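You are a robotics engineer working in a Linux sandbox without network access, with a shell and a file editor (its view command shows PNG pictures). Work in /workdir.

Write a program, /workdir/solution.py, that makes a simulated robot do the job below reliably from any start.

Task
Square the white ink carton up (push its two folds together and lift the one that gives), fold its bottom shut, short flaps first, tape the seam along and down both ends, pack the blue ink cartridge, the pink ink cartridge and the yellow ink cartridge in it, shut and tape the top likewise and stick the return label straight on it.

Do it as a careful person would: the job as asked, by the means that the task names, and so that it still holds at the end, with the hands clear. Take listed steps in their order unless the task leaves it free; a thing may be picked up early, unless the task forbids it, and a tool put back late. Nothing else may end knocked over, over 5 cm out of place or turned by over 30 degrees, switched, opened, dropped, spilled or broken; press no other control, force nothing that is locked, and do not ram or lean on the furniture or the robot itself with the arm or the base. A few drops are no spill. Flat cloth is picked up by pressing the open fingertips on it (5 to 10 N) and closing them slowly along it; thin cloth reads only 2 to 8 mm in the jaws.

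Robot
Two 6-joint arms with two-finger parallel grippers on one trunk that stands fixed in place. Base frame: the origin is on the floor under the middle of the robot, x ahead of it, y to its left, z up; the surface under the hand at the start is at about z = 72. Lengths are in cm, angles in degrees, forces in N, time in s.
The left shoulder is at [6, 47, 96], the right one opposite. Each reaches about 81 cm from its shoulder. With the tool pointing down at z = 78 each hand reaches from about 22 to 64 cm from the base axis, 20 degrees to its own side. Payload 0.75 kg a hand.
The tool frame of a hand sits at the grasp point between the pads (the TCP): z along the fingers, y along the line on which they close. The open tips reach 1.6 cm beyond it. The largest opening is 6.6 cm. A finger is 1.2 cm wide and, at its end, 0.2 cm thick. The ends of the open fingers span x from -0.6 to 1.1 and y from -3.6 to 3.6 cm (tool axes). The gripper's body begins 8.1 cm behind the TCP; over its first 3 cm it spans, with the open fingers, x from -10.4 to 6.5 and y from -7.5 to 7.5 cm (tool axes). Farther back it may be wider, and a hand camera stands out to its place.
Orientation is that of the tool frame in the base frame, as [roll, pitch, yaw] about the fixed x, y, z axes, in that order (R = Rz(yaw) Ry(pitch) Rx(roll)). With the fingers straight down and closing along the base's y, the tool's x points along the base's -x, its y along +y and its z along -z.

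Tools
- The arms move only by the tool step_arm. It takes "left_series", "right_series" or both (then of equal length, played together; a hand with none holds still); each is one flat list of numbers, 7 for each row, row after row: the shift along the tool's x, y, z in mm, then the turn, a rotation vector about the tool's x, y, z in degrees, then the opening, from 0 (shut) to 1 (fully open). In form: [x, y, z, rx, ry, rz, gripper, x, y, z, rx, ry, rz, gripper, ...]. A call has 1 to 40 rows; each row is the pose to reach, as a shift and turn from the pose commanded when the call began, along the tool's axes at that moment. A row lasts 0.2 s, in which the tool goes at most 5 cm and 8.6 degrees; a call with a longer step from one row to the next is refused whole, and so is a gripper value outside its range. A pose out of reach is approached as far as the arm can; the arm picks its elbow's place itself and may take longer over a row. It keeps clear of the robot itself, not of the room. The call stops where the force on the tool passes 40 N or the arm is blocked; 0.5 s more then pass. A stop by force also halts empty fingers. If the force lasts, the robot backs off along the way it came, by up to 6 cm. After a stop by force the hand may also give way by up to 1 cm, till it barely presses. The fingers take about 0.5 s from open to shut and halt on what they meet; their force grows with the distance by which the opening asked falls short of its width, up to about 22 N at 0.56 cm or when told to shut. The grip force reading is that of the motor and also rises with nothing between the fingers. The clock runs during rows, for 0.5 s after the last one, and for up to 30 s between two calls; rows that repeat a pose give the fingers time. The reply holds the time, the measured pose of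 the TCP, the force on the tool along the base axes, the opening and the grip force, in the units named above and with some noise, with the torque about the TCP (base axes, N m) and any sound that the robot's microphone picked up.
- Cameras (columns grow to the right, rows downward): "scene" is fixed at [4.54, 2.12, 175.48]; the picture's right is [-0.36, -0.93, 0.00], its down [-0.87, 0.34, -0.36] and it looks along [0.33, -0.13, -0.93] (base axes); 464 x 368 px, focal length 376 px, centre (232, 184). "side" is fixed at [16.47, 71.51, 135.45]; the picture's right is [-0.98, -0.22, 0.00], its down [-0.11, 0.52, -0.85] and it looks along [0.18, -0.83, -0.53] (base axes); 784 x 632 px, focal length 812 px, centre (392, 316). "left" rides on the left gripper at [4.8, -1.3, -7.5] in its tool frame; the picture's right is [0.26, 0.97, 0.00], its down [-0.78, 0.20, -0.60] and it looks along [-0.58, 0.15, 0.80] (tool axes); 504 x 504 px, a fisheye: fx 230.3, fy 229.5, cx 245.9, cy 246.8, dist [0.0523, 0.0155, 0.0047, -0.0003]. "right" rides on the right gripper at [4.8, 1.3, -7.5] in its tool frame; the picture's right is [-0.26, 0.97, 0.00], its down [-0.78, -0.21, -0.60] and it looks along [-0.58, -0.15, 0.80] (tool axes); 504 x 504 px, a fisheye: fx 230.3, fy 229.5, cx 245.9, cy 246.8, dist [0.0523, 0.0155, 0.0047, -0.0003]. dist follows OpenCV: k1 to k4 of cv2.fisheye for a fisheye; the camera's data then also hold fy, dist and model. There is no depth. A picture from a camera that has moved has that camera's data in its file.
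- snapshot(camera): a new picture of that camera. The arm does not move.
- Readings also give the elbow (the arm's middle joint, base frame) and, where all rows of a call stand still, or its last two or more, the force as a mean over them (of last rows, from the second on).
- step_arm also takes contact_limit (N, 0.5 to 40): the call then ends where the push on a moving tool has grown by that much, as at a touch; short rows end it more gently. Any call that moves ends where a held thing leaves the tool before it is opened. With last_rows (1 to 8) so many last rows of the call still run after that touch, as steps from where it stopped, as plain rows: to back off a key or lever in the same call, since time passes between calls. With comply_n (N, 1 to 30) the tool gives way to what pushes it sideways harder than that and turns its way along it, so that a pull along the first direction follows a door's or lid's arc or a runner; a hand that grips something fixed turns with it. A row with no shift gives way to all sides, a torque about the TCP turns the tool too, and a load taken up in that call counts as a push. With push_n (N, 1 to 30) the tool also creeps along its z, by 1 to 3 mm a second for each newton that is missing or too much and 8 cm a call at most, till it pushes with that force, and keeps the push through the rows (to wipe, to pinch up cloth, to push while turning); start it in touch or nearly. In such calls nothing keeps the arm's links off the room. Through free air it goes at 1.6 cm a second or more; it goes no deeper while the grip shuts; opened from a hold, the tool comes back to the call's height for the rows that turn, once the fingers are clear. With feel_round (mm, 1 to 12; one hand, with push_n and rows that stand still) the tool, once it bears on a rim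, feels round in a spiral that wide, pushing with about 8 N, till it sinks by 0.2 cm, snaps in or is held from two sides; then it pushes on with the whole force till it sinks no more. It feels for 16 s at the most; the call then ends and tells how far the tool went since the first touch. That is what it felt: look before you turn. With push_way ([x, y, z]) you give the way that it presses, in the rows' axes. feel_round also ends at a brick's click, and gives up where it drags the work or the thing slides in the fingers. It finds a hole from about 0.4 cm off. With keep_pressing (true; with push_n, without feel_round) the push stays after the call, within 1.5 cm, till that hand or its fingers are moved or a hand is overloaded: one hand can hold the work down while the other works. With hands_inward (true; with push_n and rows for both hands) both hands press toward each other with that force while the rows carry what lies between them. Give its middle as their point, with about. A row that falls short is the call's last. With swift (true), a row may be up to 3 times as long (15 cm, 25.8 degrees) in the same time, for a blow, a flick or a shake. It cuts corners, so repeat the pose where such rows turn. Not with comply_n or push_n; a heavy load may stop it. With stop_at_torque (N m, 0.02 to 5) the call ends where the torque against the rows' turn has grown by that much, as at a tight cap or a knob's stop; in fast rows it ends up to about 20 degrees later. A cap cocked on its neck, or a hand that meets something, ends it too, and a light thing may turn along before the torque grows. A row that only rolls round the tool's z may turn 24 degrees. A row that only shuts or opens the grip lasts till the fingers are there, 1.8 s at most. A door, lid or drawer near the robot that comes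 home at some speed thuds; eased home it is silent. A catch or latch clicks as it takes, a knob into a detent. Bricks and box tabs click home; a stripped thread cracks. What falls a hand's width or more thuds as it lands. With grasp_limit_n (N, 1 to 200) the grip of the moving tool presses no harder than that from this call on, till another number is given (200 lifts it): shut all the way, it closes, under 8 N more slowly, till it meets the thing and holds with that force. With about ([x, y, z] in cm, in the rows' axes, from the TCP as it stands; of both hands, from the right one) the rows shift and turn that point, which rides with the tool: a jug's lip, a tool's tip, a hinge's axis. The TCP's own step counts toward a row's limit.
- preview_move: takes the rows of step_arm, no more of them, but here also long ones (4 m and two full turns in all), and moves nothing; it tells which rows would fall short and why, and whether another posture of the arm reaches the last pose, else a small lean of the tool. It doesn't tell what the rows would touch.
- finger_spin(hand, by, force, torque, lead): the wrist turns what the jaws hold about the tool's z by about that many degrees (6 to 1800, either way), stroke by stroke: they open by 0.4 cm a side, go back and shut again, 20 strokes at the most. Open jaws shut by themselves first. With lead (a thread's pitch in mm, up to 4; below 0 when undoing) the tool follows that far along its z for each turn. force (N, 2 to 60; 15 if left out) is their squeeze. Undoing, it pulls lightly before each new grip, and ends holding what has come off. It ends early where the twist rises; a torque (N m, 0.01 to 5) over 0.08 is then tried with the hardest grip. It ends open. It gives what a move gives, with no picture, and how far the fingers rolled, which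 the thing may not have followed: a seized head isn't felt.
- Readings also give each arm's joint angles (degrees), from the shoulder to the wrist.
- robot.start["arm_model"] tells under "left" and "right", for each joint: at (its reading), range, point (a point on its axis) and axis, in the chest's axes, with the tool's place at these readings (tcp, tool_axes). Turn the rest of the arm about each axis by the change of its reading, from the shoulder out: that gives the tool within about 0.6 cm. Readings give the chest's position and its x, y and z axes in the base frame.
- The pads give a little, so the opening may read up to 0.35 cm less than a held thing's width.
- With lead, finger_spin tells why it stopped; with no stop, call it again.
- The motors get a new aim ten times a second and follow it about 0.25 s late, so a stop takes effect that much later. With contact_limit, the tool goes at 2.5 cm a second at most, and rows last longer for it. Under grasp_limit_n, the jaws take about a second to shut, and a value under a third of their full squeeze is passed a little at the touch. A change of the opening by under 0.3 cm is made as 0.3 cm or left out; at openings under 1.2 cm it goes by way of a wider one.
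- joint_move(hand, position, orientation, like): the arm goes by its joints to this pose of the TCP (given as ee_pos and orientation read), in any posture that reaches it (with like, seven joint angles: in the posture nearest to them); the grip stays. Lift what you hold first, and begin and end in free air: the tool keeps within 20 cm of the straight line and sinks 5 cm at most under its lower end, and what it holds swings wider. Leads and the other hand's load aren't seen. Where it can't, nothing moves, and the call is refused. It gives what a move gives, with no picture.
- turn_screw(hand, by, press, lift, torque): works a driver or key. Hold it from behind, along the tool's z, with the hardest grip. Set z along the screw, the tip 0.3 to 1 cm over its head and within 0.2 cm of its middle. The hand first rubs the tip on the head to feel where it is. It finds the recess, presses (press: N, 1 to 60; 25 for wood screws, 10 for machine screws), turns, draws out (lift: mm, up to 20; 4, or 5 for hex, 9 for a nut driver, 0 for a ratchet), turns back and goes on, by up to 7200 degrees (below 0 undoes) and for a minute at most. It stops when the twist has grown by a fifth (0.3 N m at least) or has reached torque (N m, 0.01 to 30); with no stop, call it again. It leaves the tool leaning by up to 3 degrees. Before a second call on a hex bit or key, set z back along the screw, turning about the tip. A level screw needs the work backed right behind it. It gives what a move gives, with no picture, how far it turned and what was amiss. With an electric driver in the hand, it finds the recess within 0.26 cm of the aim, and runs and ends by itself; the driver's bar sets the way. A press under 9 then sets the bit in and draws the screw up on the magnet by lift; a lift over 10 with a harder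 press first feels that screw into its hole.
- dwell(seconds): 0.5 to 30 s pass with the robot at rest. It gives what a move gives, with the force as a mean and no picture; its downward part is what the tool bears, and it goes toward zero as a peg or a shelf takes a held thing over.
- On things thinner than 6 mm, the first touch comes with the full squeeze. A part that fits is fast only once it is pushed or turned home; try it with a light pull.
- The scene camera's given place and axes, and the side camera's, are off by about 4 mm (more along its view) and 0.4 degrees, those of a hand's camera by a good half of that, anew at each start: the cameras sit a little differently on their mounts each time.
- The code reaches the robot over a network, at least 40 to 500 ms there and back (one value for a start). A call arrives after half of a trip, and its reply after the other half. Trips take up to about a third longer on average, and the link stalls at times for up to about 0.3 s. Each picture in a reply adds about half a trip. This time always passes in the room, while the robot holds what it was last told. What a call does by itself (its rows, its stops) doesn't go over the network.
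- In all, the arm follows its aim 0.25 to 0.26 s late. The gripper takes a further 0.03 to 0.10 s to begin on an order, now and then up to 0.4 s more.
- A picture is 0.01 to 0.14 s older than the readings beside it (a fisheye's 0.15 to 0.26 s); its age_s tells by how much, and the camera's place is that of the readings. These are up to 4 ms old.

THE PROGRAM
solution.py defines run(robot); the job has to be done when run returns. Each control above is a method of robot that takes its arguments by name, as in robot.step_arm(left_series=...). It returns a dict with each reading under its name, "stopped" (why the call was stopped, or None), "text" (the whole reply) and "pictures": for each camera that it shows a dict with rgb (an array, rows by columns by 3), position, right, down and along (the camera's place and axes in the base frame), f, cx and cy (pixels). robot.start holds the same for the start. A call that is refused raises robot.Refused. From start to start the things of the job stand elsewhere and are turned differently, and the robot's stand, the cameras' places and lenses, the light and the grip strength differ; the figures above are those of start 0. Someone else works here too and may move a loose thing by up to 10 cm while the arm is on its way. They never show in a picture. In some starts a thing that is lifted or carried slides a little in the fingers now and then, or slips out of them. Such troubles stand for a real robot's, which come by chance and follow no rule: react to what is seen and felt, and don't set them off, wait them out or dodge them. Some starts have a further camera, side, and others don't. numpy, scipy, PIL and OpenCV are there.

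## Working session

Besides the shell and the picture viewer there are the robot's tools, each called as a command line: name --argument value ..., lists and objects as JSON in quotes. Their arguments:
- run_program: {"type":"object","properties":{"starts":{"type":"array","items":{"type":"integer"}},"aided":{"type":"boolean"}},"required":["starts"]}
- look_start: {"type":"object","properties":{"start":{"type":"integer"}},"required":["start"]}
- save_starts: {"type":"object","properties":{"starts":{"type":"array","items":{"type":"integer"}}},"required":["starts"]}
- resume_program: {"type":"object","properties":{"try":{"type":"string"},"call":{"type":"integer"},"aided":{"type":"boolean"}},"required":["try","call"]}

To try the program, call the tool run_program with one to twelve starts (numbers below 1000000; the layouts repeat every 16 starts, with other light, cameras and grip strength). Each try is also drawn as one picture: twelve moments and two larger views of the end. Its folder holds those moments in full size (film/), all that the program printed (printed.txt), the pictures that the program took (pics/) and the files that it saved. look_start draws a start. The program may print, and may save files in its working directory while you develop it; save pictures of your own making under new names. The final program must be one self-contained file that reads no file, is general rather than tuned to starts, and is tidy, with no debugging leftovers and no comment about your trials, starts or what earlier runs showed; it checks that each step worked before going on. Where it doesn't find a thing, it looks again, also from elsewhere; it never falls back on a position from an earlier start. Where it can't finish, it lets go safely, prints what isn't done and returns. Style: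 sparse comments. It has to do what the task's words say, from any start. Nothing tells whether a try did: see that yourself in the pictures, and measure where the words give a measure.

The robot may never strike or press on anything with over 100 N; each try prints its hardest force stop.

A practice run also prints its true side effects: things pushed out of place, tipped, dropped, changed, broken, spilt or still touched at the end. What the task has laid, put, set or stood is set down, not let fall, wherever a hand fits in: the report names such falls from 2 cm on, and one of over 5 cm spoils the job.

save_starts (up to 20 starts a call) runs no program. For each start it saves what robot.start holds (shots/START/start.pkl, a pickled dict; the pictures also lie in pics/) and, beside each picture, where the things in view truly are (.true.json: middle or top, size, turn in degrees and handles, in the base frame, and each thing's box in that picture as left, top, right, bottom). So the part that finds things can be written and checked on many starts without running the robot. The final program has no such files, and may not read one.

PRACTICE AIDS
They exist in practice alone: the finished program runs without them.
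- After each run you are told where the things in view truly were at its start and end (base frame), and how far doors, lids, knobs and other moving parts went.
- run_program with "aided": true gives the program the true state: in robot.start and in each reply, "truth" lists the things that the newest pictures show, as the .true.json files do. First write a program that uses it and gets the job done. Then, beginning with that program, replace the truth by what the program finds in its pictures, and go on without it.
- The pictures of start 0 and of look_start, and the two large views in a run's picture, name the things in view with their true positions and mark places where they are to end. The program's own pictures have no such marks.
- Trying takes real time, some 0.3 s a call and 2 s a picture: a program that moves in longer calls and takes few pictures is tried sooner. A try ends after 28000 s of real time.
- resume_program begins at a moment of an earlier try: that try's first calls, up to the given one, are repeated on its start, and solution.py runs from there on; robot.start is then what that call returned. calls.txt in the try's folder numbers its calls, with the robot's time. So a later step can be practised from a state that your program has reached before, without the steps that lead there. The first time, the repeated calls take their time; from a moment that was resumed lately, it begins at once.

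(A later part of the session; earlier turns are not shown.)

```bash
cd /workdir; sed -n 420,868p dev/job.py
```

```text
        let_go(rig, 'left')
    fold(rig, carton, 'short', ['left'], 102)
    withdraw(rig, carton, 'short', ['left'])
    away, behind = crease(rig, carton, 'left')
    rig.go(left=behind[0], hold=0)
    rig.go(left=behind[1], grip={'left': 0}, hold=1)
    rig.go(left=behind[2], speed=1.2, hold=0)
    trace(rig, 'backed', 'scene')
    let_go(rig, 'right')
    fold(rig, carton, 'short', ['right'], 102)
    withdraw(rig, carton, 'short', ['right'])
    rig.go(right=crease(rig, carton, 'right')[0], left=[behind[1], away[1]], hold=0)
    trace(rig, 'sprung')


def shut(rig, carton):
    """Folds the long flaps. The cartridges bar creasing the top's right short flap, so it is held down till a long one traps it;
    that is pushed abreast of the holding finger, lest the carton swivel. The empty carton sways on the flaps that it stands on."""
    top, creased = carton.way == 'up', carton.bent['left', 'short'] > 80
    pinched = not top and carton.bent['right', 'long'] < 20
    give = -2 * pinched * carton.hinge('right', 'long')[:3, 0]
    if top:
        fold(rig, carton, 'short', HANDS, 104, 3.2)
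        withdraw(rig, carton, 'short', ['left'])
        if not creased:
            rig.go(left=crease(rig, carton, 'left')[0], hold=0)
        carton.bent['left', 'short'] = 95
        rig.save('creased')
    if pinched:
        pinch(rig, carton, 'long', ['right'])
    fold(rig, carton, 'long', ['left'], 92, -3.5 * top)
    rig.go(left=rig.left.goal, push={'left': -15 * Z}, hold=1)
    trace(rig, 'pressed')
    if rig.left.lag[2] > 1:
        carton.bent['left', 'long'] = -15
        raise Again('the carton has slid from under the finger')
    if pinched:
        rig.jaws(right=0.5, wait=2)
    rig.go(right=shifted(rig.right.goal, (99 - rig.right.tip[2]).clip(0, 10) * Z), hold=0)
    fold(rig, carton, 'long', ['right'], 95, give=give)
    rig.wait(6)
    rig.things['carton'] = carton = carton.at(carton.middle + give[:2])
    withdraw(rig, carton, 'long', HANDS)
    carton.bend(short=88, long=52)
    trace(rig, 'shut', 'side scene')


def close(rig):
    expected = rig.things['carton']
    carton = find(rig, expected)
    swivelled = carton.way == 'up' and expected.bent['right', 'long'] > 35 and abs(carton.yaw - expected.yaw) > 15
    if swivelled:
        carton = find(rig, carton.at([*expected.middle, carton.yaw, 90, 95, -12, 60, -38]))
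    short, long = ([carton.bent[hand, kind] for hand in HANDS] for kind in KINDS)
    if min(short + long) > 35:
        return True
    if carton.way == 'down' and max(short + long) < 20 and not squared(carton):
        return overbend(rig, carton)
    if astray(carton, FOLDING, 1.3 if max(long) < 20 else 2.5):
        return (carry if carton.way == 'down' and max(long) < 20 else steer)(rig, carton, FOLDING)
    rig.things['carton'] = carton = carton.at([*carton.numbers[:3], 90])
    return shut(rig, carton) if min(short) > 80 or max(long) > 35 or carton.way == 'up' else shut_short(rig, carton)


def release(rig, opening):
    arm = rig.right
    rig.slipped.discard(rig.held)
    rig.held, arm.load, arm.cargo, arm.point = None, 0, NOTHING, TIP
    rig.jaws(right=opening, options={'grasp_limit_n': 200})


def check_hold(rig):
    if abs(rig.right.opening - rig.width) > 0.9:
        lost = rig.held
        release(rig, 0.8)
        rig.slipped.add(lost)
        raise Again(f'the {lost} is not in the hand')


def grasp(rig, thing, width, force, way_back):
    rig.jaws(right=0, options={'grasp_limit_n': force})
    rig.held, rig.width, rig.way_back = thing.name, width, way_back
    check_hold(rig)


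def put_back(rig):
    """Lays what the right hand holds where it belongs."""
    rig.swing(right=rig.way_back)
    check_hold(rig)
    rig.go(right=rig.way_back[1:-1], speed=1)
    check_hold(rig)
    release(rig, 0.8)
    rig.go(right=rig.way_back[-1], speed=2, hold=1)


def pack(rig, carton, cartridge, edge):
    """Sets a cartridge across the carton, beside what is there up to an edge."""
    arm, (half, _, height) = rig.right, cartridge.half
    slot, width = edge + 1 + half, 2 * half - 0.1
    place = carton.frame @ pose([slot, 0, (0.35 if abs(slot) + half < 3.7 else 0.8) + height - RIM['up']])

    def stages(side, tilt, lean, shift, turned):
        grip = tip_pose([0, shift, 0.6], toward(side, tilt))
        pick, put = cartridge.frame @ pose(R=rot(Y, lean)) @ grip, place @ pose(R=rot(Z, turned)) @ pose(sin(side) * tilt / 20 * Y) @ grip
        return {'right': [shifted(pick, 9 * Z), pick, shifted(put, 17 * Z), put]}

    options = itertools.product((90, -90), range(-28, 29, 7), (0, -8, 8, -16, 16) if half < 2 else (0,), (0, -1.5, 1.5), (0, 180))
    opening = min(1, width / 6.6 + 0.35)
    option, _ = choose(rig, options, stages, rig.room('carton', cartridge.name, *packed(rig)) + carton.cover(), opening - 0.15, spared=0, margin=2,
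                       dislike=lambda side, tilt, lean, shift, turned: (tilt / 40)**2 + abs(lean) / 16 + abs(shift) / 5)
    over, pick, above, put = path = stages(*option)['right']
    approach(rig, cartridge, opening, 'right', right=path)
    if not rig.go(right=pick, speed=1.2) or lagging(rig, ['right'], 1.3):
        raise Again('a finger has met something')
    grasp(rig, cartridge, width, 14, [over, pick, over])
    arm.cargo = apply(inverse(pick), box_points(cartridge.box(), 3))
    trace(rig, 'gripped')
    rig.go(right=over, speed=1.5)
    check_hold(rig)
    approach(rig, carton, 0, right=[above, put])
    rig.go(right=shifted(put, 7 * Z), speed=2)
    rig.learn('right')
    check_hold(rig)
    rig.go(right=put, speed=1)
    trace(rig, 'put', 'scene side')
    if arm.lag[2] < -1.2:
        raise Again('the cartridge does not go down')
    rig.things[rig.held] = cartridge.at([*place[:2, 3], carton.yaw])
    release(rig, width / 6.6 + 0.12)
    rig.go(right=above, speed=2)


def packed(rig):
    inside = lambda thing: (np.abs(apply(inverse(rig.things['carton'].frame), thing.frame[:3, 3])[:2]) < HALF).all()
    return [name for name in CARTRIDGES if inside(rig.things[name])]


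def hemmed_in(rig, cartridge):
    fingers = apply(cartridge.frame, list(itertools.product((cartridge.half[0] + 2, -cartridge.half[0] - 2), (-1, 1), (0,))))
    return any(clearance(fingers, box) < 0.8 for box in rig.boxes(cartridge.name, 'carton'))


def fill(rig):
    carton = find(rig, rig.things['carton'])
    left_out = [rig.things[name] for name in CARTRIDGES if name not in packed(rig)]
    upright = [kind for kind in ('long', 'short') if max(carton.bent[hand, kind] for hand in HANDS) > -20]
    if not left_out:
        return all([rig.things.pop(name) for name in CARTRIDGES])
    if astray(carton, PACKING, 1 if len(upright) == 2 else 2.5):
        return steer(rig, carton, PACKING)
    if upright:
        return splay(rig, carton, upright[0])
    cartridge = min(left_out, key=lambda thing: (hemmed_in(rig, thing), thing.half[0], thing.numbers[0]))
    edge = sum(2 * rig.things[name].half[0] + 1 for name in packed(rig)) - 8.5
    return pack(rig, carton, cartridge if cartridge.view is carton.view else find(rig, cartridge), edge)


GUN_GRIP = pose([-19, 3.3, -0.9], np.diag([1., -1, -1]))
GUN_BODY = span([-16.3, -1.2, -2.9], [1.2, 11.3, 2.9])


def gun_path(rig, gun):
    """From lying to hanging: the head stays down while the handle, rising, tips in the jaws."""

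    def stages(yaw, back):
        grip = gun.frame @ GUN_GRIP @ pose(R=rot(Z, yaw))
        rise = lambda angle: shifted(grip, 19 * sin(angle) * Z + (19 - back) * (1 - cos(angle)) * gun.frame[:3, 0])
        inward = unit((SHOULDER['right'] - grip[:3, 3]) * [1, 1, 0])
        return {'right': [grip @ pose(-10 * Z), *map(rise, (0, 23, 46)), shifted(rise(46), 9 * Z + back / 3 * inward)]}

    option, _ = choose(rig, itertools.product(range(-10, 11, 2), (0, 10, 20)), stages, rig.room('gun'), 0.7,
                       dislike=lambda yaw, back: abs(yaw) / 10 + back / 100)
    return stages(*option)['right']


def take_gun(rig, gun):
    arm, path = rig.right, gun_path(rig, gun)
    approach(rig, gun, 0.8, 'right', right=path)
    rig.go(right=path[1], speed=1.2)
    grasp(rig, gun, 2.2, 16, gun_path(rig, rig.home)[::-1])
    rig.things['gun'] = rig.home
    arm.load, arm.load_at = 2.5, TIP
    rig.go(right=path[2:4], speed=1.2, hold=1)
    rig.jaws(right=0, wait=1, options={'grasp_limit_n': 200})
    arm.load, arm.load_at = 5, np.array([5, -1.5, 4])
    rig.go(right=path[4], speed=1.2)
    check_hold(rig)


def topple(rig, gun):
    """Tips a gun that has fallen onto its roll back onto its side; the finger rises, lest the gun slide."""
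    hub, way = apply(gun.frame, [-10.5, 6, 0]), -gun.frame[:3, 2]
    points = [hub + far * way + up * Z for far, up in ((-7, 11), (-4.8, 1), (-3.3, 1), (2.5, 6), (1, 13))]
    path = fingertip(rig, 'right', points, rig.room('gun'), lambda z: z[2] < -0.7 and z @ way > 0.45)
    approach(rig, gun, 0, right=path)
    rig.go(right=path[1:], speed=1)


class Seam:
    """Leads the gun's roller: x along the seam from the right end, z above the shut flaps."""

    def __init__(self, rig, frame):
        self.rig, self.frame, self.fit, self.torn = rig, frame, HANGING_GUN, False
        self.look()

    def look(self):
        arm = self.rig.right
        check_hold(self.rig)
        self.hold, self.fit = see_held_gun(self.rig, self.fit)
        arm.point, arm.load_at, arm.cargo = self.hold[:3, 3], apply(self.hold, [-12, 5, 0]), apply(self.hold, box_points(GUN_BODY, 3))
        self.at, goal = (apply(inverse(self.frame) @ tool, arm.point) for tool in (arm.at, arm.goal))
        self.lag = goal - self.at

    def pose(self, place, lean):
        return self.frame @ pose(place, rot(Y, lean) @ np.column_stack([-Z, -X, Y])) @ inverse(self.hold)

    def fly(self, way, speed):
        self.rig.go(right=[self.pose(self.lag.clip(-2, 2) + [x, 0, z], lean) for x, z, lean in way], push={'right': 0 * Z}, speed=speed, hold=2)
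        self.look()
        seam_report(self, way[-1], 0 * Z)

    def hover(self, x, z, lean, via=()):
        """Goes through the air, with a look after the places on the way."""
        for way in [via][:len(via)] + 3 * [[(x, z, lean)]]:
            self.fly(way, 0.8)
            if np.linalg.norm((self.at - [x, 0, z]) * [1, 1, 0.7]) < 0.5:
                break

    def leave(self, lean):
        """Draws the gun off, up and back along the seam."""
        x, _, z = self.at
        out = x + 2 * np.sign(x) * (z < 0)
        self.fly([(out, z + 1.5, lean), (out, 6, lean), *[(x, 7, 1.2 * x + 10) for x in (4, -6, -14) if x < out - 4]], 1.5)

    def roll(self, x, z, lean, way, force, wait=0):
        """Goes one step, pressing one way, with the gun as it now sits in the jaws; tells whether tape was heard to run."""
        goal = np.where(way, self.at, [x, self.at[1] - np.clip(self.at[1], -0.8, 0.8), z])
        self.rig.press(self.rig.right, self.pose(goal, lean), self.frame[:3, :3] @ way, force, wait)
        self.look()
        seam_report(self, (x, z, lean), force * way)
        return self.rig.heard('rip') > 0

    def lay(self, places, way, least, round_edge=False, sag=0.):
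        """Lands at the first place and rolls through the others; where no tape is heard to run, it goes back and presses harder.
        Round an edge the tape has to run as the roller lands, if it was not drawn out before."""
        places, heard = np.array(places), 0
        for force in np.linspace(least, 5.5, 4):
            round_edge &= not self.rig.heard('rip')
            for step, k in enumerate(range(heard + 1, len(places))):
                if self.roll(*places[k] + sag * Y * (force == least and not step), way, force, wait=0 if step else 16):
                    heard = k
                self.torn |= self.rig.heard('snap') > 0 and way[0] <= 0 and self.at[2] > -4.5
                if np.abs(places[k] - places[heard])[:2].max() > 3.2 or round_edge and not heard:
                    break
            else:
                return
            off = -way[[0, 2, 1]]
            self.hover(*places[heard] + 0.7 * off, via=[np.r_[self.at[::2], places[k, 2]] + 1.2 * off])
        self.leave(places[heard, 2])
        raise Again('the tape does not run')


def tape(rig, carton, gun):
    """The left hand holds the flaps down, first astride the seam and then beside it, while the right one runs the gun."""
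    top, end = shifted(carton.frame, 0.52 * Z), HALF[0] + CARD / 2 + ROLLER
    astride = lambda z: top @ tip_pose([5, 0, z], toward(180, 40))
    beside = lambda z: top @ tip_pose([4, -5.6, z], toward(123, 40, -90))
    along = [(x, ROLLER, np.interp(x, [-7, 10], [5, 28])) for x in (-10.2, -9.2, -6.8, -4, -1.2, 1.6, 4.4, 7.2, 10)]
    near, far = [(-end, z, -28) for z in (-5.7, -4.2, -3, -1.2)], [(end, z, 61) for z in (-1, -1.6, -4.2, -6.2)]

    def hold_down(place):
        if not rig.left.push.any():
            rig.go(left=place(0.2), push={'left': -14 * Z}, hold=1)

    approach(rig, carton, 1, left=[astride(9), astride(0)])
    rig.go(left=astride(0.2), speed=1, hold=1)
    hold_down(astride)
    trace(rig, 'held', 'side scene')
    take_gun(rig, gun)
    rig.save('gun')
    seam = Seam(rig, top @ pose(-0.45 * Y))
    rig.swing(right=[seam.pose([x, 0, z], lean) for x, z, lean in ((-end - 2.5, 5, -15), near[0], along[4], far[-1])], speed=2.5)
    rig.learn('right')
    rig.heard('snap')
    seam.look()
    seam.hover(-end - 0.7, *near[0][1:])
    hold_down(astride)
    seam.lay(near, X, 2.8)
    seam.frame = top @ pose(np.clip(seam.at[0] + end, -0.8, 0.8) * X)
    trace(rig, 'leg', 'side scene')
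    seam.hover(along[0][0], 2.1, 5, via=[(-end - 0.7, -1, -28), (-end - 0.4, 2.2, -15)])
    seam.lay(along[:4], -Z, 4, round_edge=True)
    carton.bend(short=90, long=90)
    rig.go(left=astride(4), push={'left': 0 * Z}, hold=0)
    rig.go(left=[beside(3), beside(0.2)], grip={'left': 0}, ease=True, speed=1.5, hold=1)
    hold_down(beside)
    rig.save('beside')
    seam.lay(along[3:], -Z, 4)
    seam.hover(end + 0.7, -0.7, 61, via=[(10.4, 2.2, 34), (end + 0.7, 1.2, 61)])
    seam.lay(far, -X, 3.3, round_edge=True, sag=0.9)
    trace(rig, 'leg', 'side scene')
    for lean in (50, 42, 34, 26):
        seam.roll(*seam.at[::2], lean, -X, 2.8)
        if rig.heard('snap'):
            break
    rig.count['strips', carton.way] += not seam.torn
    seam.leave(42)
    rig.go(left=beside(9), push={'left': 0 * Z}, hold=1)
    trace(rig, 'taped', 'side scene')
    put_back(rig)


def bare(carton, view, length, ys):
    """How much of a stretch of the shut carton's seam shows no tape."""
    places = apply(carton.frame, np.dstack(np.meshgrid(np.arange(-length, length + 1), ys, 0.52)))
    return view.camera.sample(places, view.pale).mean()


def taped(carton, view):
    return bare(carton, view, 10, [-0.8, 0.8]) < 0.3


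def seal(rig):
    carton = find(rig, rig.things['carton'])
    print('  bare', bare(carton, carton.view, 10, [-0.8, 0.8]))  #D
    done, gun = rig.count['strips', carton.way] and taped(carton, carton.view), rig.things['gun']
    if done and 'gun' not in rig.slipped:
        return True
    gun = gun if gun.view is carton.view else find(rig, gun)
    if gun.tumbled:
        return topple(rig, gun)
    if done:
        take_gun(rig, gun)
        return put_back(rig)
    return steer(rig, carton) if astray(carton) else tape(rig, carton, gun)


HANGING = 10.3


def stick(rig, carton, label):
    """Peels the label off by its free end, lands the other end first and lays it down from there."""
    place = carton.frame @ placed(0, -2.8, 0.52, 180)

    def picking(roll, dip):
        pinch = label.frame @ tip_pose([1.1 - LABEL[0], 0, 0], toward(0, 90 - dip, roll))
        raised = shifted(pinch, label.frame[:3, :3] @ [-3, 0, 9])
        return {'left': [shifted(pinch, -4 * label.frame[:3, 0]), pinch, pinch @ pose(-2 * Z), raised, shifted(raised, 7 * Z),
                         laying(roll, 38, 7), laying(roll, 7)]}

    def laying(roll, angle, above=0.):
        return place @ tip_pose([LABEL[0] - HANGING * cos(angle), 0, HANGING * sin(angle) + above], toward(0, 65, roll))

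    (roll, dip), _ = choose(rig, itertools.product((90, -90), (15, 20, 25, 30, 35)), picking, rig.room('label', 'carton'), 0.4,
                            dislike=lambda roll, dip: abs(dip - 22) / 50)
    path = picking(roll, dip)['left']
    approach(rig, label, 0.45, left=path)
    rig.go(left=path[1], speed=1, hold=1)
    rig.jaws(left=0)
    trace(rig, 'pinched', 'side scene')
    rig.go(left=path[2:5], speed=1, hold=0)
    rig.go(left=path[5], speed=2, hold=0)
    rig.go(left=laying(roll, 38, 2), speed=1)
    rig.learn('left')
    trace(rig, 'over', 'side scene')
    rig.go(left=[laying(roll, 38, -0.6), *[laying(roll, angle) for angle in (28, 20, 12)]], speed=0.5, hold=1)
    trace(rig, 'laid', 'side scene')

    def pressing(tilt, turn):
        return {'right': [place @ tip_pose([x, 0, z], toward(180, tilt, turn)) for x, z in ((5, 6), (5, 0), (-5, 0))]}

    option, _ = choose(rig, itertools.product((10, 20, 30, 40), (0, 180)), pressing, rig.room('carton'), 0.6)
    over = lambda x, z: place @ tip_pose([x, 0, z], toward(180, *option))

    def dab(x):
        rig.go(right=[over(x, 1.2), over(x, 0)], push={'right': 0 * Z}, speed=0.8, hold=0)
        rig.go(right=over(x, 0), push={'right': -6 * Z}, hold=1)

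    rig.swing(right=pressing(*option)['right'], grip={'right': 0.65})
    rig.learn('right')
    for x in (5, 3.5, 2, 0.5):
        dab(x)
        if x > 1:
            rig.go(right=over(x, 1.2), push={'right': 0 * Z}, hold=0)
    rig.go(left=laying(roll, 7), speed=0.6, hold=0)
    rig.jaws(left=0.25)
    rig.go(left=shifted(laying(roll, 7), place[:3, :3] @ [-3, 0, 0.8]), speed=0.5, hold=0)
    rig.go(left=shifted(laying(roll, 7), place[:3, :3] @ [-10, 0, 7]), speed=1.5, hold=0)
    trace(rig, 'let go', 'side scene')
    for x in (0.5, -1, -2.4, -3.8, -5.1):
        if x < 0:
            dab(x)
        rig.go(right=over(x, 1.2), push={'right': 0 * Z}, hold=0)
    rig.go(right=over(-5, 9), hold=0)
    trace(rig, 'labelled', 'side scene')


def label_it(rig):
    carton, label = find(rig, rig.things['carton']), rig.things['label']
    print('  bare', bare(carton, carton.view, 4, [-1, 0]))  #D
    if bare(carton, carton.view, 4, [-1, 0]) > 0.7 and label.view is not carton.view:
        return True
    return steer(rig, carton) if astray(carton, slack=2) else stick(rig, carton, label if label.view is carton.view else find(rig, label))


def recover(rig):
    """Puts back what is in the hand, eases off and rises."""
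    if rig.held:
        rise = np.clip(100 - apply(rig.right.at, rig.right.point)[2], 0, 14)
        rig.go(right=rig.right.aim, push={'right': 0 * Z}, hold=0)
        rig.go(right=shifted(rig.right.goal, rise * Z), speed=1.5)
        put_back(rig)
    rig.go(**both(lambda hand: rig.arms[hand].aim), push=both(lambda hand: 0 * Z), grip=both(lambda hand: max(rig.arms[hand].grip, 0.3)))
    rig.go(**both(lambda hand: shifted(rig.arms[hand].goal, np.clip(100 - rig.arms[hand].tip[2], 0, 6) * Z)), hold=0)


def persist(rig, step, rounds):
    """Each round of a step begins with a look, and either finds the step done or takes it further."""
    for _ in range(rounds):
        try:
            if step(rig):
                return
        except Again as why:
            print(f'Again: {why}.')
            try:
                recover(rig)
            except Again:
                with contextlib.suppress(Again):
                    recover(rig)
        rig.save('round')
    raise Failed('it does not work out')


STEPS = [('find the things', survey, 1), ('square the carton up', square_up, 14), ('fold its bottom shut', close, 9), ('tape its bottom', seal, 9),
         ('turn it over', turn_over, 5), ('pack the cartridges', fill, 16), ('fold its top shut', close, 7), ('tape its top', seal, 9),
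         ('stick the label on', label_it, 6)]


def run(robot):
    rig, left_to_do = Rig(robot), list(STEPS)
    try:
        while left_to_do:
            persist(rig, *left_to_do[0][1:])
            left_to_do.pop(0)
    except (Failed, robot.Refused) as why:
        print(f'Stopped, since {why}. Not done: ' + '; '.join(name for name, _, _ in left_to_do) + '.')
        with contextlib.suppress(Again, robot.Refused):
            recover(rig)
            rig.swing(**PARKED)
```

```bash
cd /workdir; cat dev/things.py dev/see.py
```

```text
HALF, CARD, FLAP, LENGTH = np.array([11.15, 7.68]), 0.35, 7.5, 12.55
RIM = {'down': 17.4, 'up': 9.95}
WORKING, FOLDING, PACKING, CLEAR = np.array([[39.5, -10.5, 139], [40, -6.5, 128], [41, -3.3, 128], [49.5, 6, 0]])
SPOT = np.array([42., -9])
OTHER = {'left': 'right', 'right': 'left', 'short': 'long', 'long': 'short'}
FACING = {'left': np.eye(4), 'right': pose(R=rot(Z, 180))}
ORIENTATIONS = [(azimuth, tilt, roll) for azimuth in range(0, 360, 15) for tilt in (0, 13, 22, 31, 40, 50, 60)
                for roll in range(0, 360, 30) if tilt or not roll]
KINDS, WIDTH = ('short', 'long'), {'short': HALF[1], 'long': HALF[0]}
CARTRIDGE, LABEL = np.array([1.5, 4.5, 2.6]), np.array([5.7, 3.8])
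COLOURS = ('blue', 'pink', 'yellow')
CARTRIDGES = [colour + ' cartridge' for colour in COLOURS]


class Thing:
    """Something that stands or lies on the table, placed by x, y, yaw and perhaps further numbers."""
    height, spread, yaws, roam, marks, view = TABLE, [3, 3, 8], range(0, 360, 15), 45, 0, None

    def __init__(self, x, y, yaw):
        self.numbers, self.frame = np.array([x, y, yaw]), placed(x, y, self.height, yaw)

    def at(self, numbers):
        return type(self)(*numbers)

    def box(self):
        return self.frame @ self.body[0], self.body[1]

    def solids(self):
        return [corners(self.box())]

    def cover(self):
        return [self.box()]

    def seen(self, view):
        return view.pale

    def guesses(self):
        return [self.numbers]

    def found(self, rig, view, wide=False):
        """The thing as a view shows it, near this place or anywhere; None if it doesn't. One that has slipped from the hand may have toppled."""
        slipped = self.name in rig.slipped
        fits = filter(None, (way.fitted(rig, view, wide or slipped) for way in (self.ways() if slipped else [self])))
        return max(fits, key=lambda fit: fit.area * (1.08 if fit.height == self.height else 1), default=None)

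    def fitted(self, rig, view, wide):
        known = view.free(rig, [box for name in set(self.hiders) & set(rig.things) - {self.name, rig.held} for box in rig.things[name].cover()])
        starts = [[*x[:2], yaw, *x[3:]] for x in self.guesses() for yaw in (self.yaws if wide else x[2] + np.array([0, -10, 10]))]
        seen = closed(self.seen(view) * known, view.pixels(self.marks / 2))
        area, quality, x = view.locate(seen, known, lambda x: self.at(x).solids(), starts, self.spread, self.roam if wide else 12)
        thing = self.at(x)
        thing.view, thing.area = view, area
        thing.quality = rig.fitted = quality  #D
        return thing if quality > 0.5 else None


class Leaflet(Thing):
    name, yaws, roam, hiders = 'leaflet', range(-30, 31, 15), 22, ('carton',)
    body = span([0, -21.1, 0], [0.3, 21.1, 29.7], pose(R=rot(Y, 30)))

    def found(self, rig, view, wide=False):
        """Little of it may be in view, so a fit that has turned away has rather caught the carton."""
        seen = super().found(rig, view, wide)
        return seen if wide or seen and abs(seen.numbers[2] - self.numbers[2]) < 10 else None


class Label(Thing):
    """The label on its feeder, x from its free end into the feeder."""
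    name, height, yaws, marks, hiders = 'label', 79.5, range(-60, 61, 15), 2, ('leaflet', 'carton')
    body = span([-5.7, -6, -7.5], [8.6, 6, 0])

    def at(self, numbers):
        return Label(*numbers[:2], wrap(numbers[2], 180))

    def solids(self):
        return [corners(span([*-LABEL, 0], [*LABEL, 0], self.frame))]

    def seen(self, view):
        return view.pale * ramp(view.bright, 0.55, 0.85)


class Gun(Thing):
    """The tape gun, on its side or tumbled onto its roll; its frame is in the roller, x away from the handle."""
    name, hiders = 'gun', ('leaflet', 'carton')
    body = span([-29.5, -1.2, -2.9], [1.2, 11.3, 2.9])

    def __init__(self, x, y, yaw, tumbled=False):
        self.tumbled, self.height = tumbled, TABLE + (14.7 if tumbled else 2.9)
        super().__init__(x, y, yaw)
        self.frame = self.frame @ pose(R=rot(Y, -21.3 * tumbled) @ rot(X, -90 * tumbled))

    def at(self, numbers):
        return Gun(*numbers, self.tumbled)

    def ways(self):
        return [Gun(*self.numbers, tumbled) for tumbled in (False, True)]

    def solids(self):
        return [apply(self.frame, part) for part in GUN_BLUE]

    def cover(self):
        return [span([-29.4, 2, -1.5], [-15, 8, 1.5], self.frame), span([-15.5, 1, -2.6], [-5.5, 11, 2.6], self.frame), span([-6, -1, -2.6], [1, 4, 2.6], self.frame)]

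    def seen(self, view):
        return view.tints['blue']


class Cartridge(Thing):
    yaws, marks, hiders = range(0, 180, 20), 0.8, ('leaflet', 'label', 'carton', 'gun', *CARTRIDGES)

    def __init__(self, colour, half, *numbers):
        self.colour, self.name, self.half, self.height, self.body = colour, colour + ' cartridge', half, TABLE + half[2], span(-half, half)
        super().__init__(*numbers)

    def at(self, numbers):
        return Cartridge(self.colour, self.half, *numbers)

    def ways(self):
        return [self, Cartridge(self.colour, self.half[::-1], *self.numbers)]

    def seen(self, view):
        own = view.tints[self.colour]
        rest = np.maximum(view.pale, ramp(-view.bright, -0.36, -0.26)) * (1 + own - sum(view.tints.values()))
        core = blur(own, 1) > 0.3
        both = np.maximum(own, rest * grown(core, view.pixels(6)))
        patches = cv2.connectedComponents(np.uint8(closed(both, 1) > 0.5))[1]
        return both * grown(np.isin(patches, patches[core]) & (patches > 0), 1)


class Flat(Thing):
    """The lying carton: its frame is under the middle of the wall that stays on the table, x along the folds."""
    name, spread, yaws, roam, hiders = 'carton', [3, 3, 8, 12], range(-45, 46, 9), 25, ('leaflet', 'label', 'gun', *CARTRIDGES)

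    def __init__(self, x, y, yaw, skew=2.):
        super().__init__(x, y, yaw)
        self.numbers, self.skew = np.array([x, y, yaw, skew]), abs(skew)

    def rise(self, skew=None):
        return np.array([0, -15 * cos(skew or self.skew), 0.35 + 15 * sin(skew or self.skew)])

    def box(self):
        return span([-LENGTH, self.rise()[1] - 11.2, 0], [LENGTH, 11.2, self.rise()[2] + CARD], self.frame)

    def solids(self):
        wall = corners(span([-LENGTH, -11.1, 0], [LENGTH, 11.1, CARD]))
        return [apply(self.frame, np.vstack([wall, wall + self.rise()]))]

    def guesses(self):
        return [[*self.numbers[:3], skew] for skew in (self.skew, 2, 35)]


class Carton(Thing):
    """The standing carton: its frame lies level with the short flaps' hinges, x toward the left hand's end."""
    name, yaws, hiders = 'carton', range(10, 190, 6), Flat.hiders

    def __init__(self, way, x, y, yaw, skew=90., *angles):
        self.way, self.middle, self.yaw, self.skew = way, np.array([x, y]), wrap(yaw - 100, 180) + 100, skew
        self.frame = placed(x, y, TABLE + RIM[way], self.yaw)
        self.bent = dict(zip(itertools.product(HANDS, KINDS), angles or [0] * 4))

    @property
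    def numbers(self):
        return np.array([*self.middle, self.yaw, self.skew, *self.bent.values()])

    @property
    def spread(self):
        return [3, 3, 8, 10 if self.way == 'down' else 3, *[0.05 if angle > 89 or abs(angle) < 1 else 12 for angle in self.bent.values()]]

    @property
    def marks(self):
        return 10 * (min(self.bent.values()) > 89)

    def at(self, numbers):
        return Carton(self.way, *numbers, *self.numbers[len(numbers):])

    def bend(self, **angles):
        self.bent.update({(hand, kind): angle for hand in HANDS for kind, angle in angles.items()})

    def hinge(self, hand, kind):
        """A flap's frame: x out of the carton, y along the hinge."""
        if kind == 'short':
            return self.frame @ FACING[hand] @ placed(HALF[0], 0, 0, self.skew - 90)
        side = -1 if self.yaw > 90 else 1
        return self.frame @ FACING[hand] @ placed(side * HALF[1] * cos(self.skew), side * HALF[1] * sin(self.skew), 0.4, side * 90)

    def flaps(self, *kinds):
        return [span([-CARD / 2, -WIDTH[kind], 0], [CARD / 2, WIDTH[kind], FLAP], self.hinge(hand, kind) @ pose(R=rot(Y, -angle)))
                for (hand, kind), angle in self.bent.items() if kind in kinds]

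    def walls(self):
        return [span([-CARD / 2, -WIDTH[kind], -RIM[self.way]], [CARD / 2, WIDTH[kind], 0], self.hinge(hand, kind)) for hand, kind in self.bent]

    def cover(self):
        return self.walls() + self.flaps(*KINDS)

    def solids(self):
        parts = [corners(box) for box in self.cover()]
        return parts + [np.vstack(parts[:4])] * (self.way == 'up')

    def box(self, flaps=True):
        out = 0.3 + flaps * FLAP * sin(-min(0, *self.bent.values()))
        above = flaps * (1 + FLAP * cos(min(90, *map(abs, self.bent.values()))))
        half = HALF * [1, sin(self.skew)] + [HALF[1] * abs(cos(self.skew)) + out, out]
        return span([*-half, -RIM[self.way]], [*half, above], self.frame)

    def beyond(self, hand, kind):
        """The other hand's half of the room."""
        return span([-40, -40, -20], [-WIDTH[OTHER[kind]] - 0.7, 40, 40], self.hinge(hand, kind))

    def guesses(self):
        return [self.numbers + np.eye(8)[3] * self.spread[3] * more for more in (0, -1, 1, -2, 2)]


LOOKOUTS = [np.array([waist, -8, 92, 0, 88, roll]) for waist, roll in ((20, 0), (45, 90), (0, -90))]


def views(rig):
    """Views of the table: with the arms out of the way, then from the hands."""
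    rig.swing(**PARKED)
    yield View(rig.picture('scene'))
    for angles in LOOKOUTS:
        rig.swing(**{hand: angles * MIRROR[hand] for hand in HANDS})
        yield from (View(rig.picture(hand)) for hand in HANDS)


def find(rig, *guesses):
    """Looks for a thing, which may be as any of the guesses has it, and notes where the others are now."""
    name = guesses[0].name
    rig.things[name] = guesses[0]
    for view in views(rig):
        for wide in (False, True):
            if fits := [thing for guess in guesses if (thing := guess.found(rig, view, wide))]:
                rig.things[name] = thing = max(fits, key=lambda thing: thing.area)
                for other in rig.things.values() if view.camera.name == 'scene' else ():
                    rig.things[other.name] = other is not thing and other.found(rig, view) or other
                report(rig, 'find', thing, guesses[0], wide)  #D
                return thing
            print('  !! not found', name, view.camera.name, wide, rig.fitted)  #D
    raise Failed(f'the {name} is not to be seen')


def apart(a, b):
    return np.linalg.norm(a.numbers[:2] - b.numbers[:2]) > 1.3 or abs(wrap(a.numbers[2] - b.numbers[2], 180)) > 8 or a.height != b.height


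def confirm(rig, thing, camera='scene'):
    """Makes sure that a thing was not moved while the hands were on their way."""
    doubted = rig.doubted.pop(thing.name, None)
    if not doubted or apart(doubted, thing):
        seen = thing.found(rig, View(rig.picture(camera)))
        report(rig, 'confirm', seen, thing, camera)  #D
        if not seen or apart(seen, thing):
            rig.doubted[thing.name], rig.things[thing.name] = thing, seen or thing
            raise Again(f'the {thing.name} has moved')


def approach(rig, thing, opening, camera='scene', **paths):
    rig.swing(**paths, grip={hand: opening for hand in paths})
    rig.learn(*paths)
    confirm(rig, thing, camera)


def first_guesses():
    return Leaflet(75, -8, 0), Flat(45, 0, 0), Label(50, 30, 0), Gun(60, -40, 0), *[Cartridge(colour, CARTRIDGE, 45, -25, 0) for colour in COLOURS]


def survey(rig):
    if not (calibrate(rig) or calibrate(rig)):
        raise Failed('the arms and cameras do not agree')
    view = next(views(rig))
    rig.table = see_table(view)
    for guess in first_guesses():
        rig.things[guess.name] = guess.found(rig, view, wide=True) or find(rig, guess)
        report(rig, 'survey', rig.things[guess.name], guess, '')  #D
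    rig.home = rig.things['gun']
    return True


def ramp(values, low, high):
    return np.clip((values - low) / (high - low), 0, 1).astype(np.float32)


def corners(box):
    frame, half = box
    return apply(frame, half * list(itertools.product((-1, 1), repeat=3)))


def disc(x, y, radius, *heights):
    return np.array([[x + radius * cos(a), y + radius * sin(a), z] for a in range(0, 360, 12) for z in heights])


def outline(camera, solids):
    """Points on the joint outline of convex solids, and points just ahead of them, as weights on all their corners."""
    points, total = np.vstack(solids), sum(map(len, solids))
    view = apply(inverse(camera.T), points)
    flat, pixels = (1000 * view[:, :2] / view[:, 2:]).astype(np.float32), camera.project(points)
    firsts = np.cumsum([0, *map(len, solids)])
    hulls = [first + cv2.convexHull(flat[first:last], returnPoints=False).ravel() for first, last in zip(firsts, firsts[1:])]
    here, ahead = [], []
    for rim in hulls:
        for i, j in zip(rim, np.roll(rim, -1)):
            count = round(np.linalg.norm(pixels[i] - pixels[j]) / 2.5)
            a, b = np.eye(1, total, i)[0], np.eye(1, total, j)[0]
            for t in (np.arange(count) + 0.5) / max(count, 1):
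                p = (a + t * (b - a)) @ view
                if all(other is rim or cv2.pointPolygonTest(flat[other], tuple(1000 * p[:2] / p[2]), True) < -1 for other in hulls):
                    here.append(a + t * (b - a))
                    ahead.append(a + (t + 0.01) * (b - a))
    return np.array(here), np.array(ahead)


def fit_outline(camera, likeness, solids, x, usual, spread, searches):
    """Adjusts the numbers that place some solids till these cover what is bright; gives also the share of outline found."""
    for search in searches:
        here, ahead = outline(camera, solids(x))
        seen = lambda weights, x: camera.project(weights @ np.vstack(solids(x)))
        pixels = seen(here, x)
        normals = (seen(ahead, x) - pixels) @ [[0, -1], [1, 0]]
        normals /= np.linalg.norm(normals, axis=1, keepdims=True)
        steps = np.arange(-search - 1.5, search + 1.6, 0.25)
        across = (pixels[:, None] + steps[:, None] * normals[:, None]).astype(np.float32)
        profiles = cv2.remap(likeness, across[..., 0], across[..., 1], cv2.INTER_LINEAR, borderValue=math.nan)
        drops = np.nan_to_num(sum(profiles[:, k:k - 12] - profiles[:, 12 - k:len(steps) - k] for k in range(5)) / 5)
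        best = (drops * (1 - 0.25 * (steps[6:-6] / search)**2)).argmax(1)
        weights = ramp(drops.max(1), 0.15, 0.5)
        targets = pixels + steps[6 + best, None] * normals
        errors = lambda x: ((seen(here, x) - targets) * normals).sum(1)
        x = least_squares(lambda x: np.r_[weights * errors(x), *[(x - usual) / spread / 3] * 9], x, loss='cauchy', f_scale=search / 4, x_scale=spread, max_nfev=12).x
    return x, np.mean(weights * (np.abs(errors(x)) < 1.2))


def coolness(camera):
    """High for blue, zero for grey and low for wood and tape; unknown outside a fisheye's circle."""
    r, g, b = cv2.split(blur(camera.rgb.astype(np.float32), 0.7))
    ratio = (b - r) / (b + r + 15)
    if camera.dist is not None:
        ratio[np.hypot(*(np.indices(r.shape) - camera.centre[::-1, None, None])) > camera.bent(1.09) * camera.focal[1]] = math.nan
    return ratio


def rounded(box, radius):
    frame, half = box
    return np.vstack([corners((frame, half - radius * (1 - unit(way)))) for way in itertools.product((0, 1), repeat=3) if any(way)])


ROLLER = 1.2
GUN_BLUE = [rounded(span([-29.4, 2.16, -1.4], [-16.35, 4.3, 1.5]), 0.4), disc(-10.54, 5.95, 3.67, 2.52)]


HANGING_GUN = np.array([42, 0, 0, 0, 18.8, 1.5])


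def see_held_gun(rig, last):
    """The gun's frame, which lies in its roller, in the tool's, and the numbers that give it; the handle turns, slides and twists between the pads."""
    camera, tool = rig.picture('right'), rig.right.at
    hold = lambda x: pose([0.35, x[1], 0.5], rot(Y, -x[0]) @ rot(Z, x[2]) @ rot(X, x[3] + 180)) @ pose([x[4], -3.25, x[5]])
    solids, likeness, searches = lambda x: [apply(tool @ hold(x), part) for part in GUN_BLUE], coolness(camera), (40, 25, 12, 6, 3, 2)
    fit = lambda x, first: fit_outline(camera, likeness, solids, x, np.r_[x[0], HANGING_GUN[1:]], [10, 0.2, 4, 3, 0.5, 0.5], searches[first:])
    best = lambda *fits: max(fits, key=lambda fit: fit[1])
    x, share = best(fit(last, 3), *[fit(np.r_[last[0] + more, HANGING_GUN[1:]], 0) for more in ((4, -8, -22) if last is HANGING_GUN else (0,))])
    x, share = best((x, share * 1.05), *[fit(np.r_[x[0] + more, x[1:4], HANGING_GUN[4:]], 2) for more in (-5, 5)])
    rig.fitted = np.r_[x, share]  #D
    return hold(x), x
```

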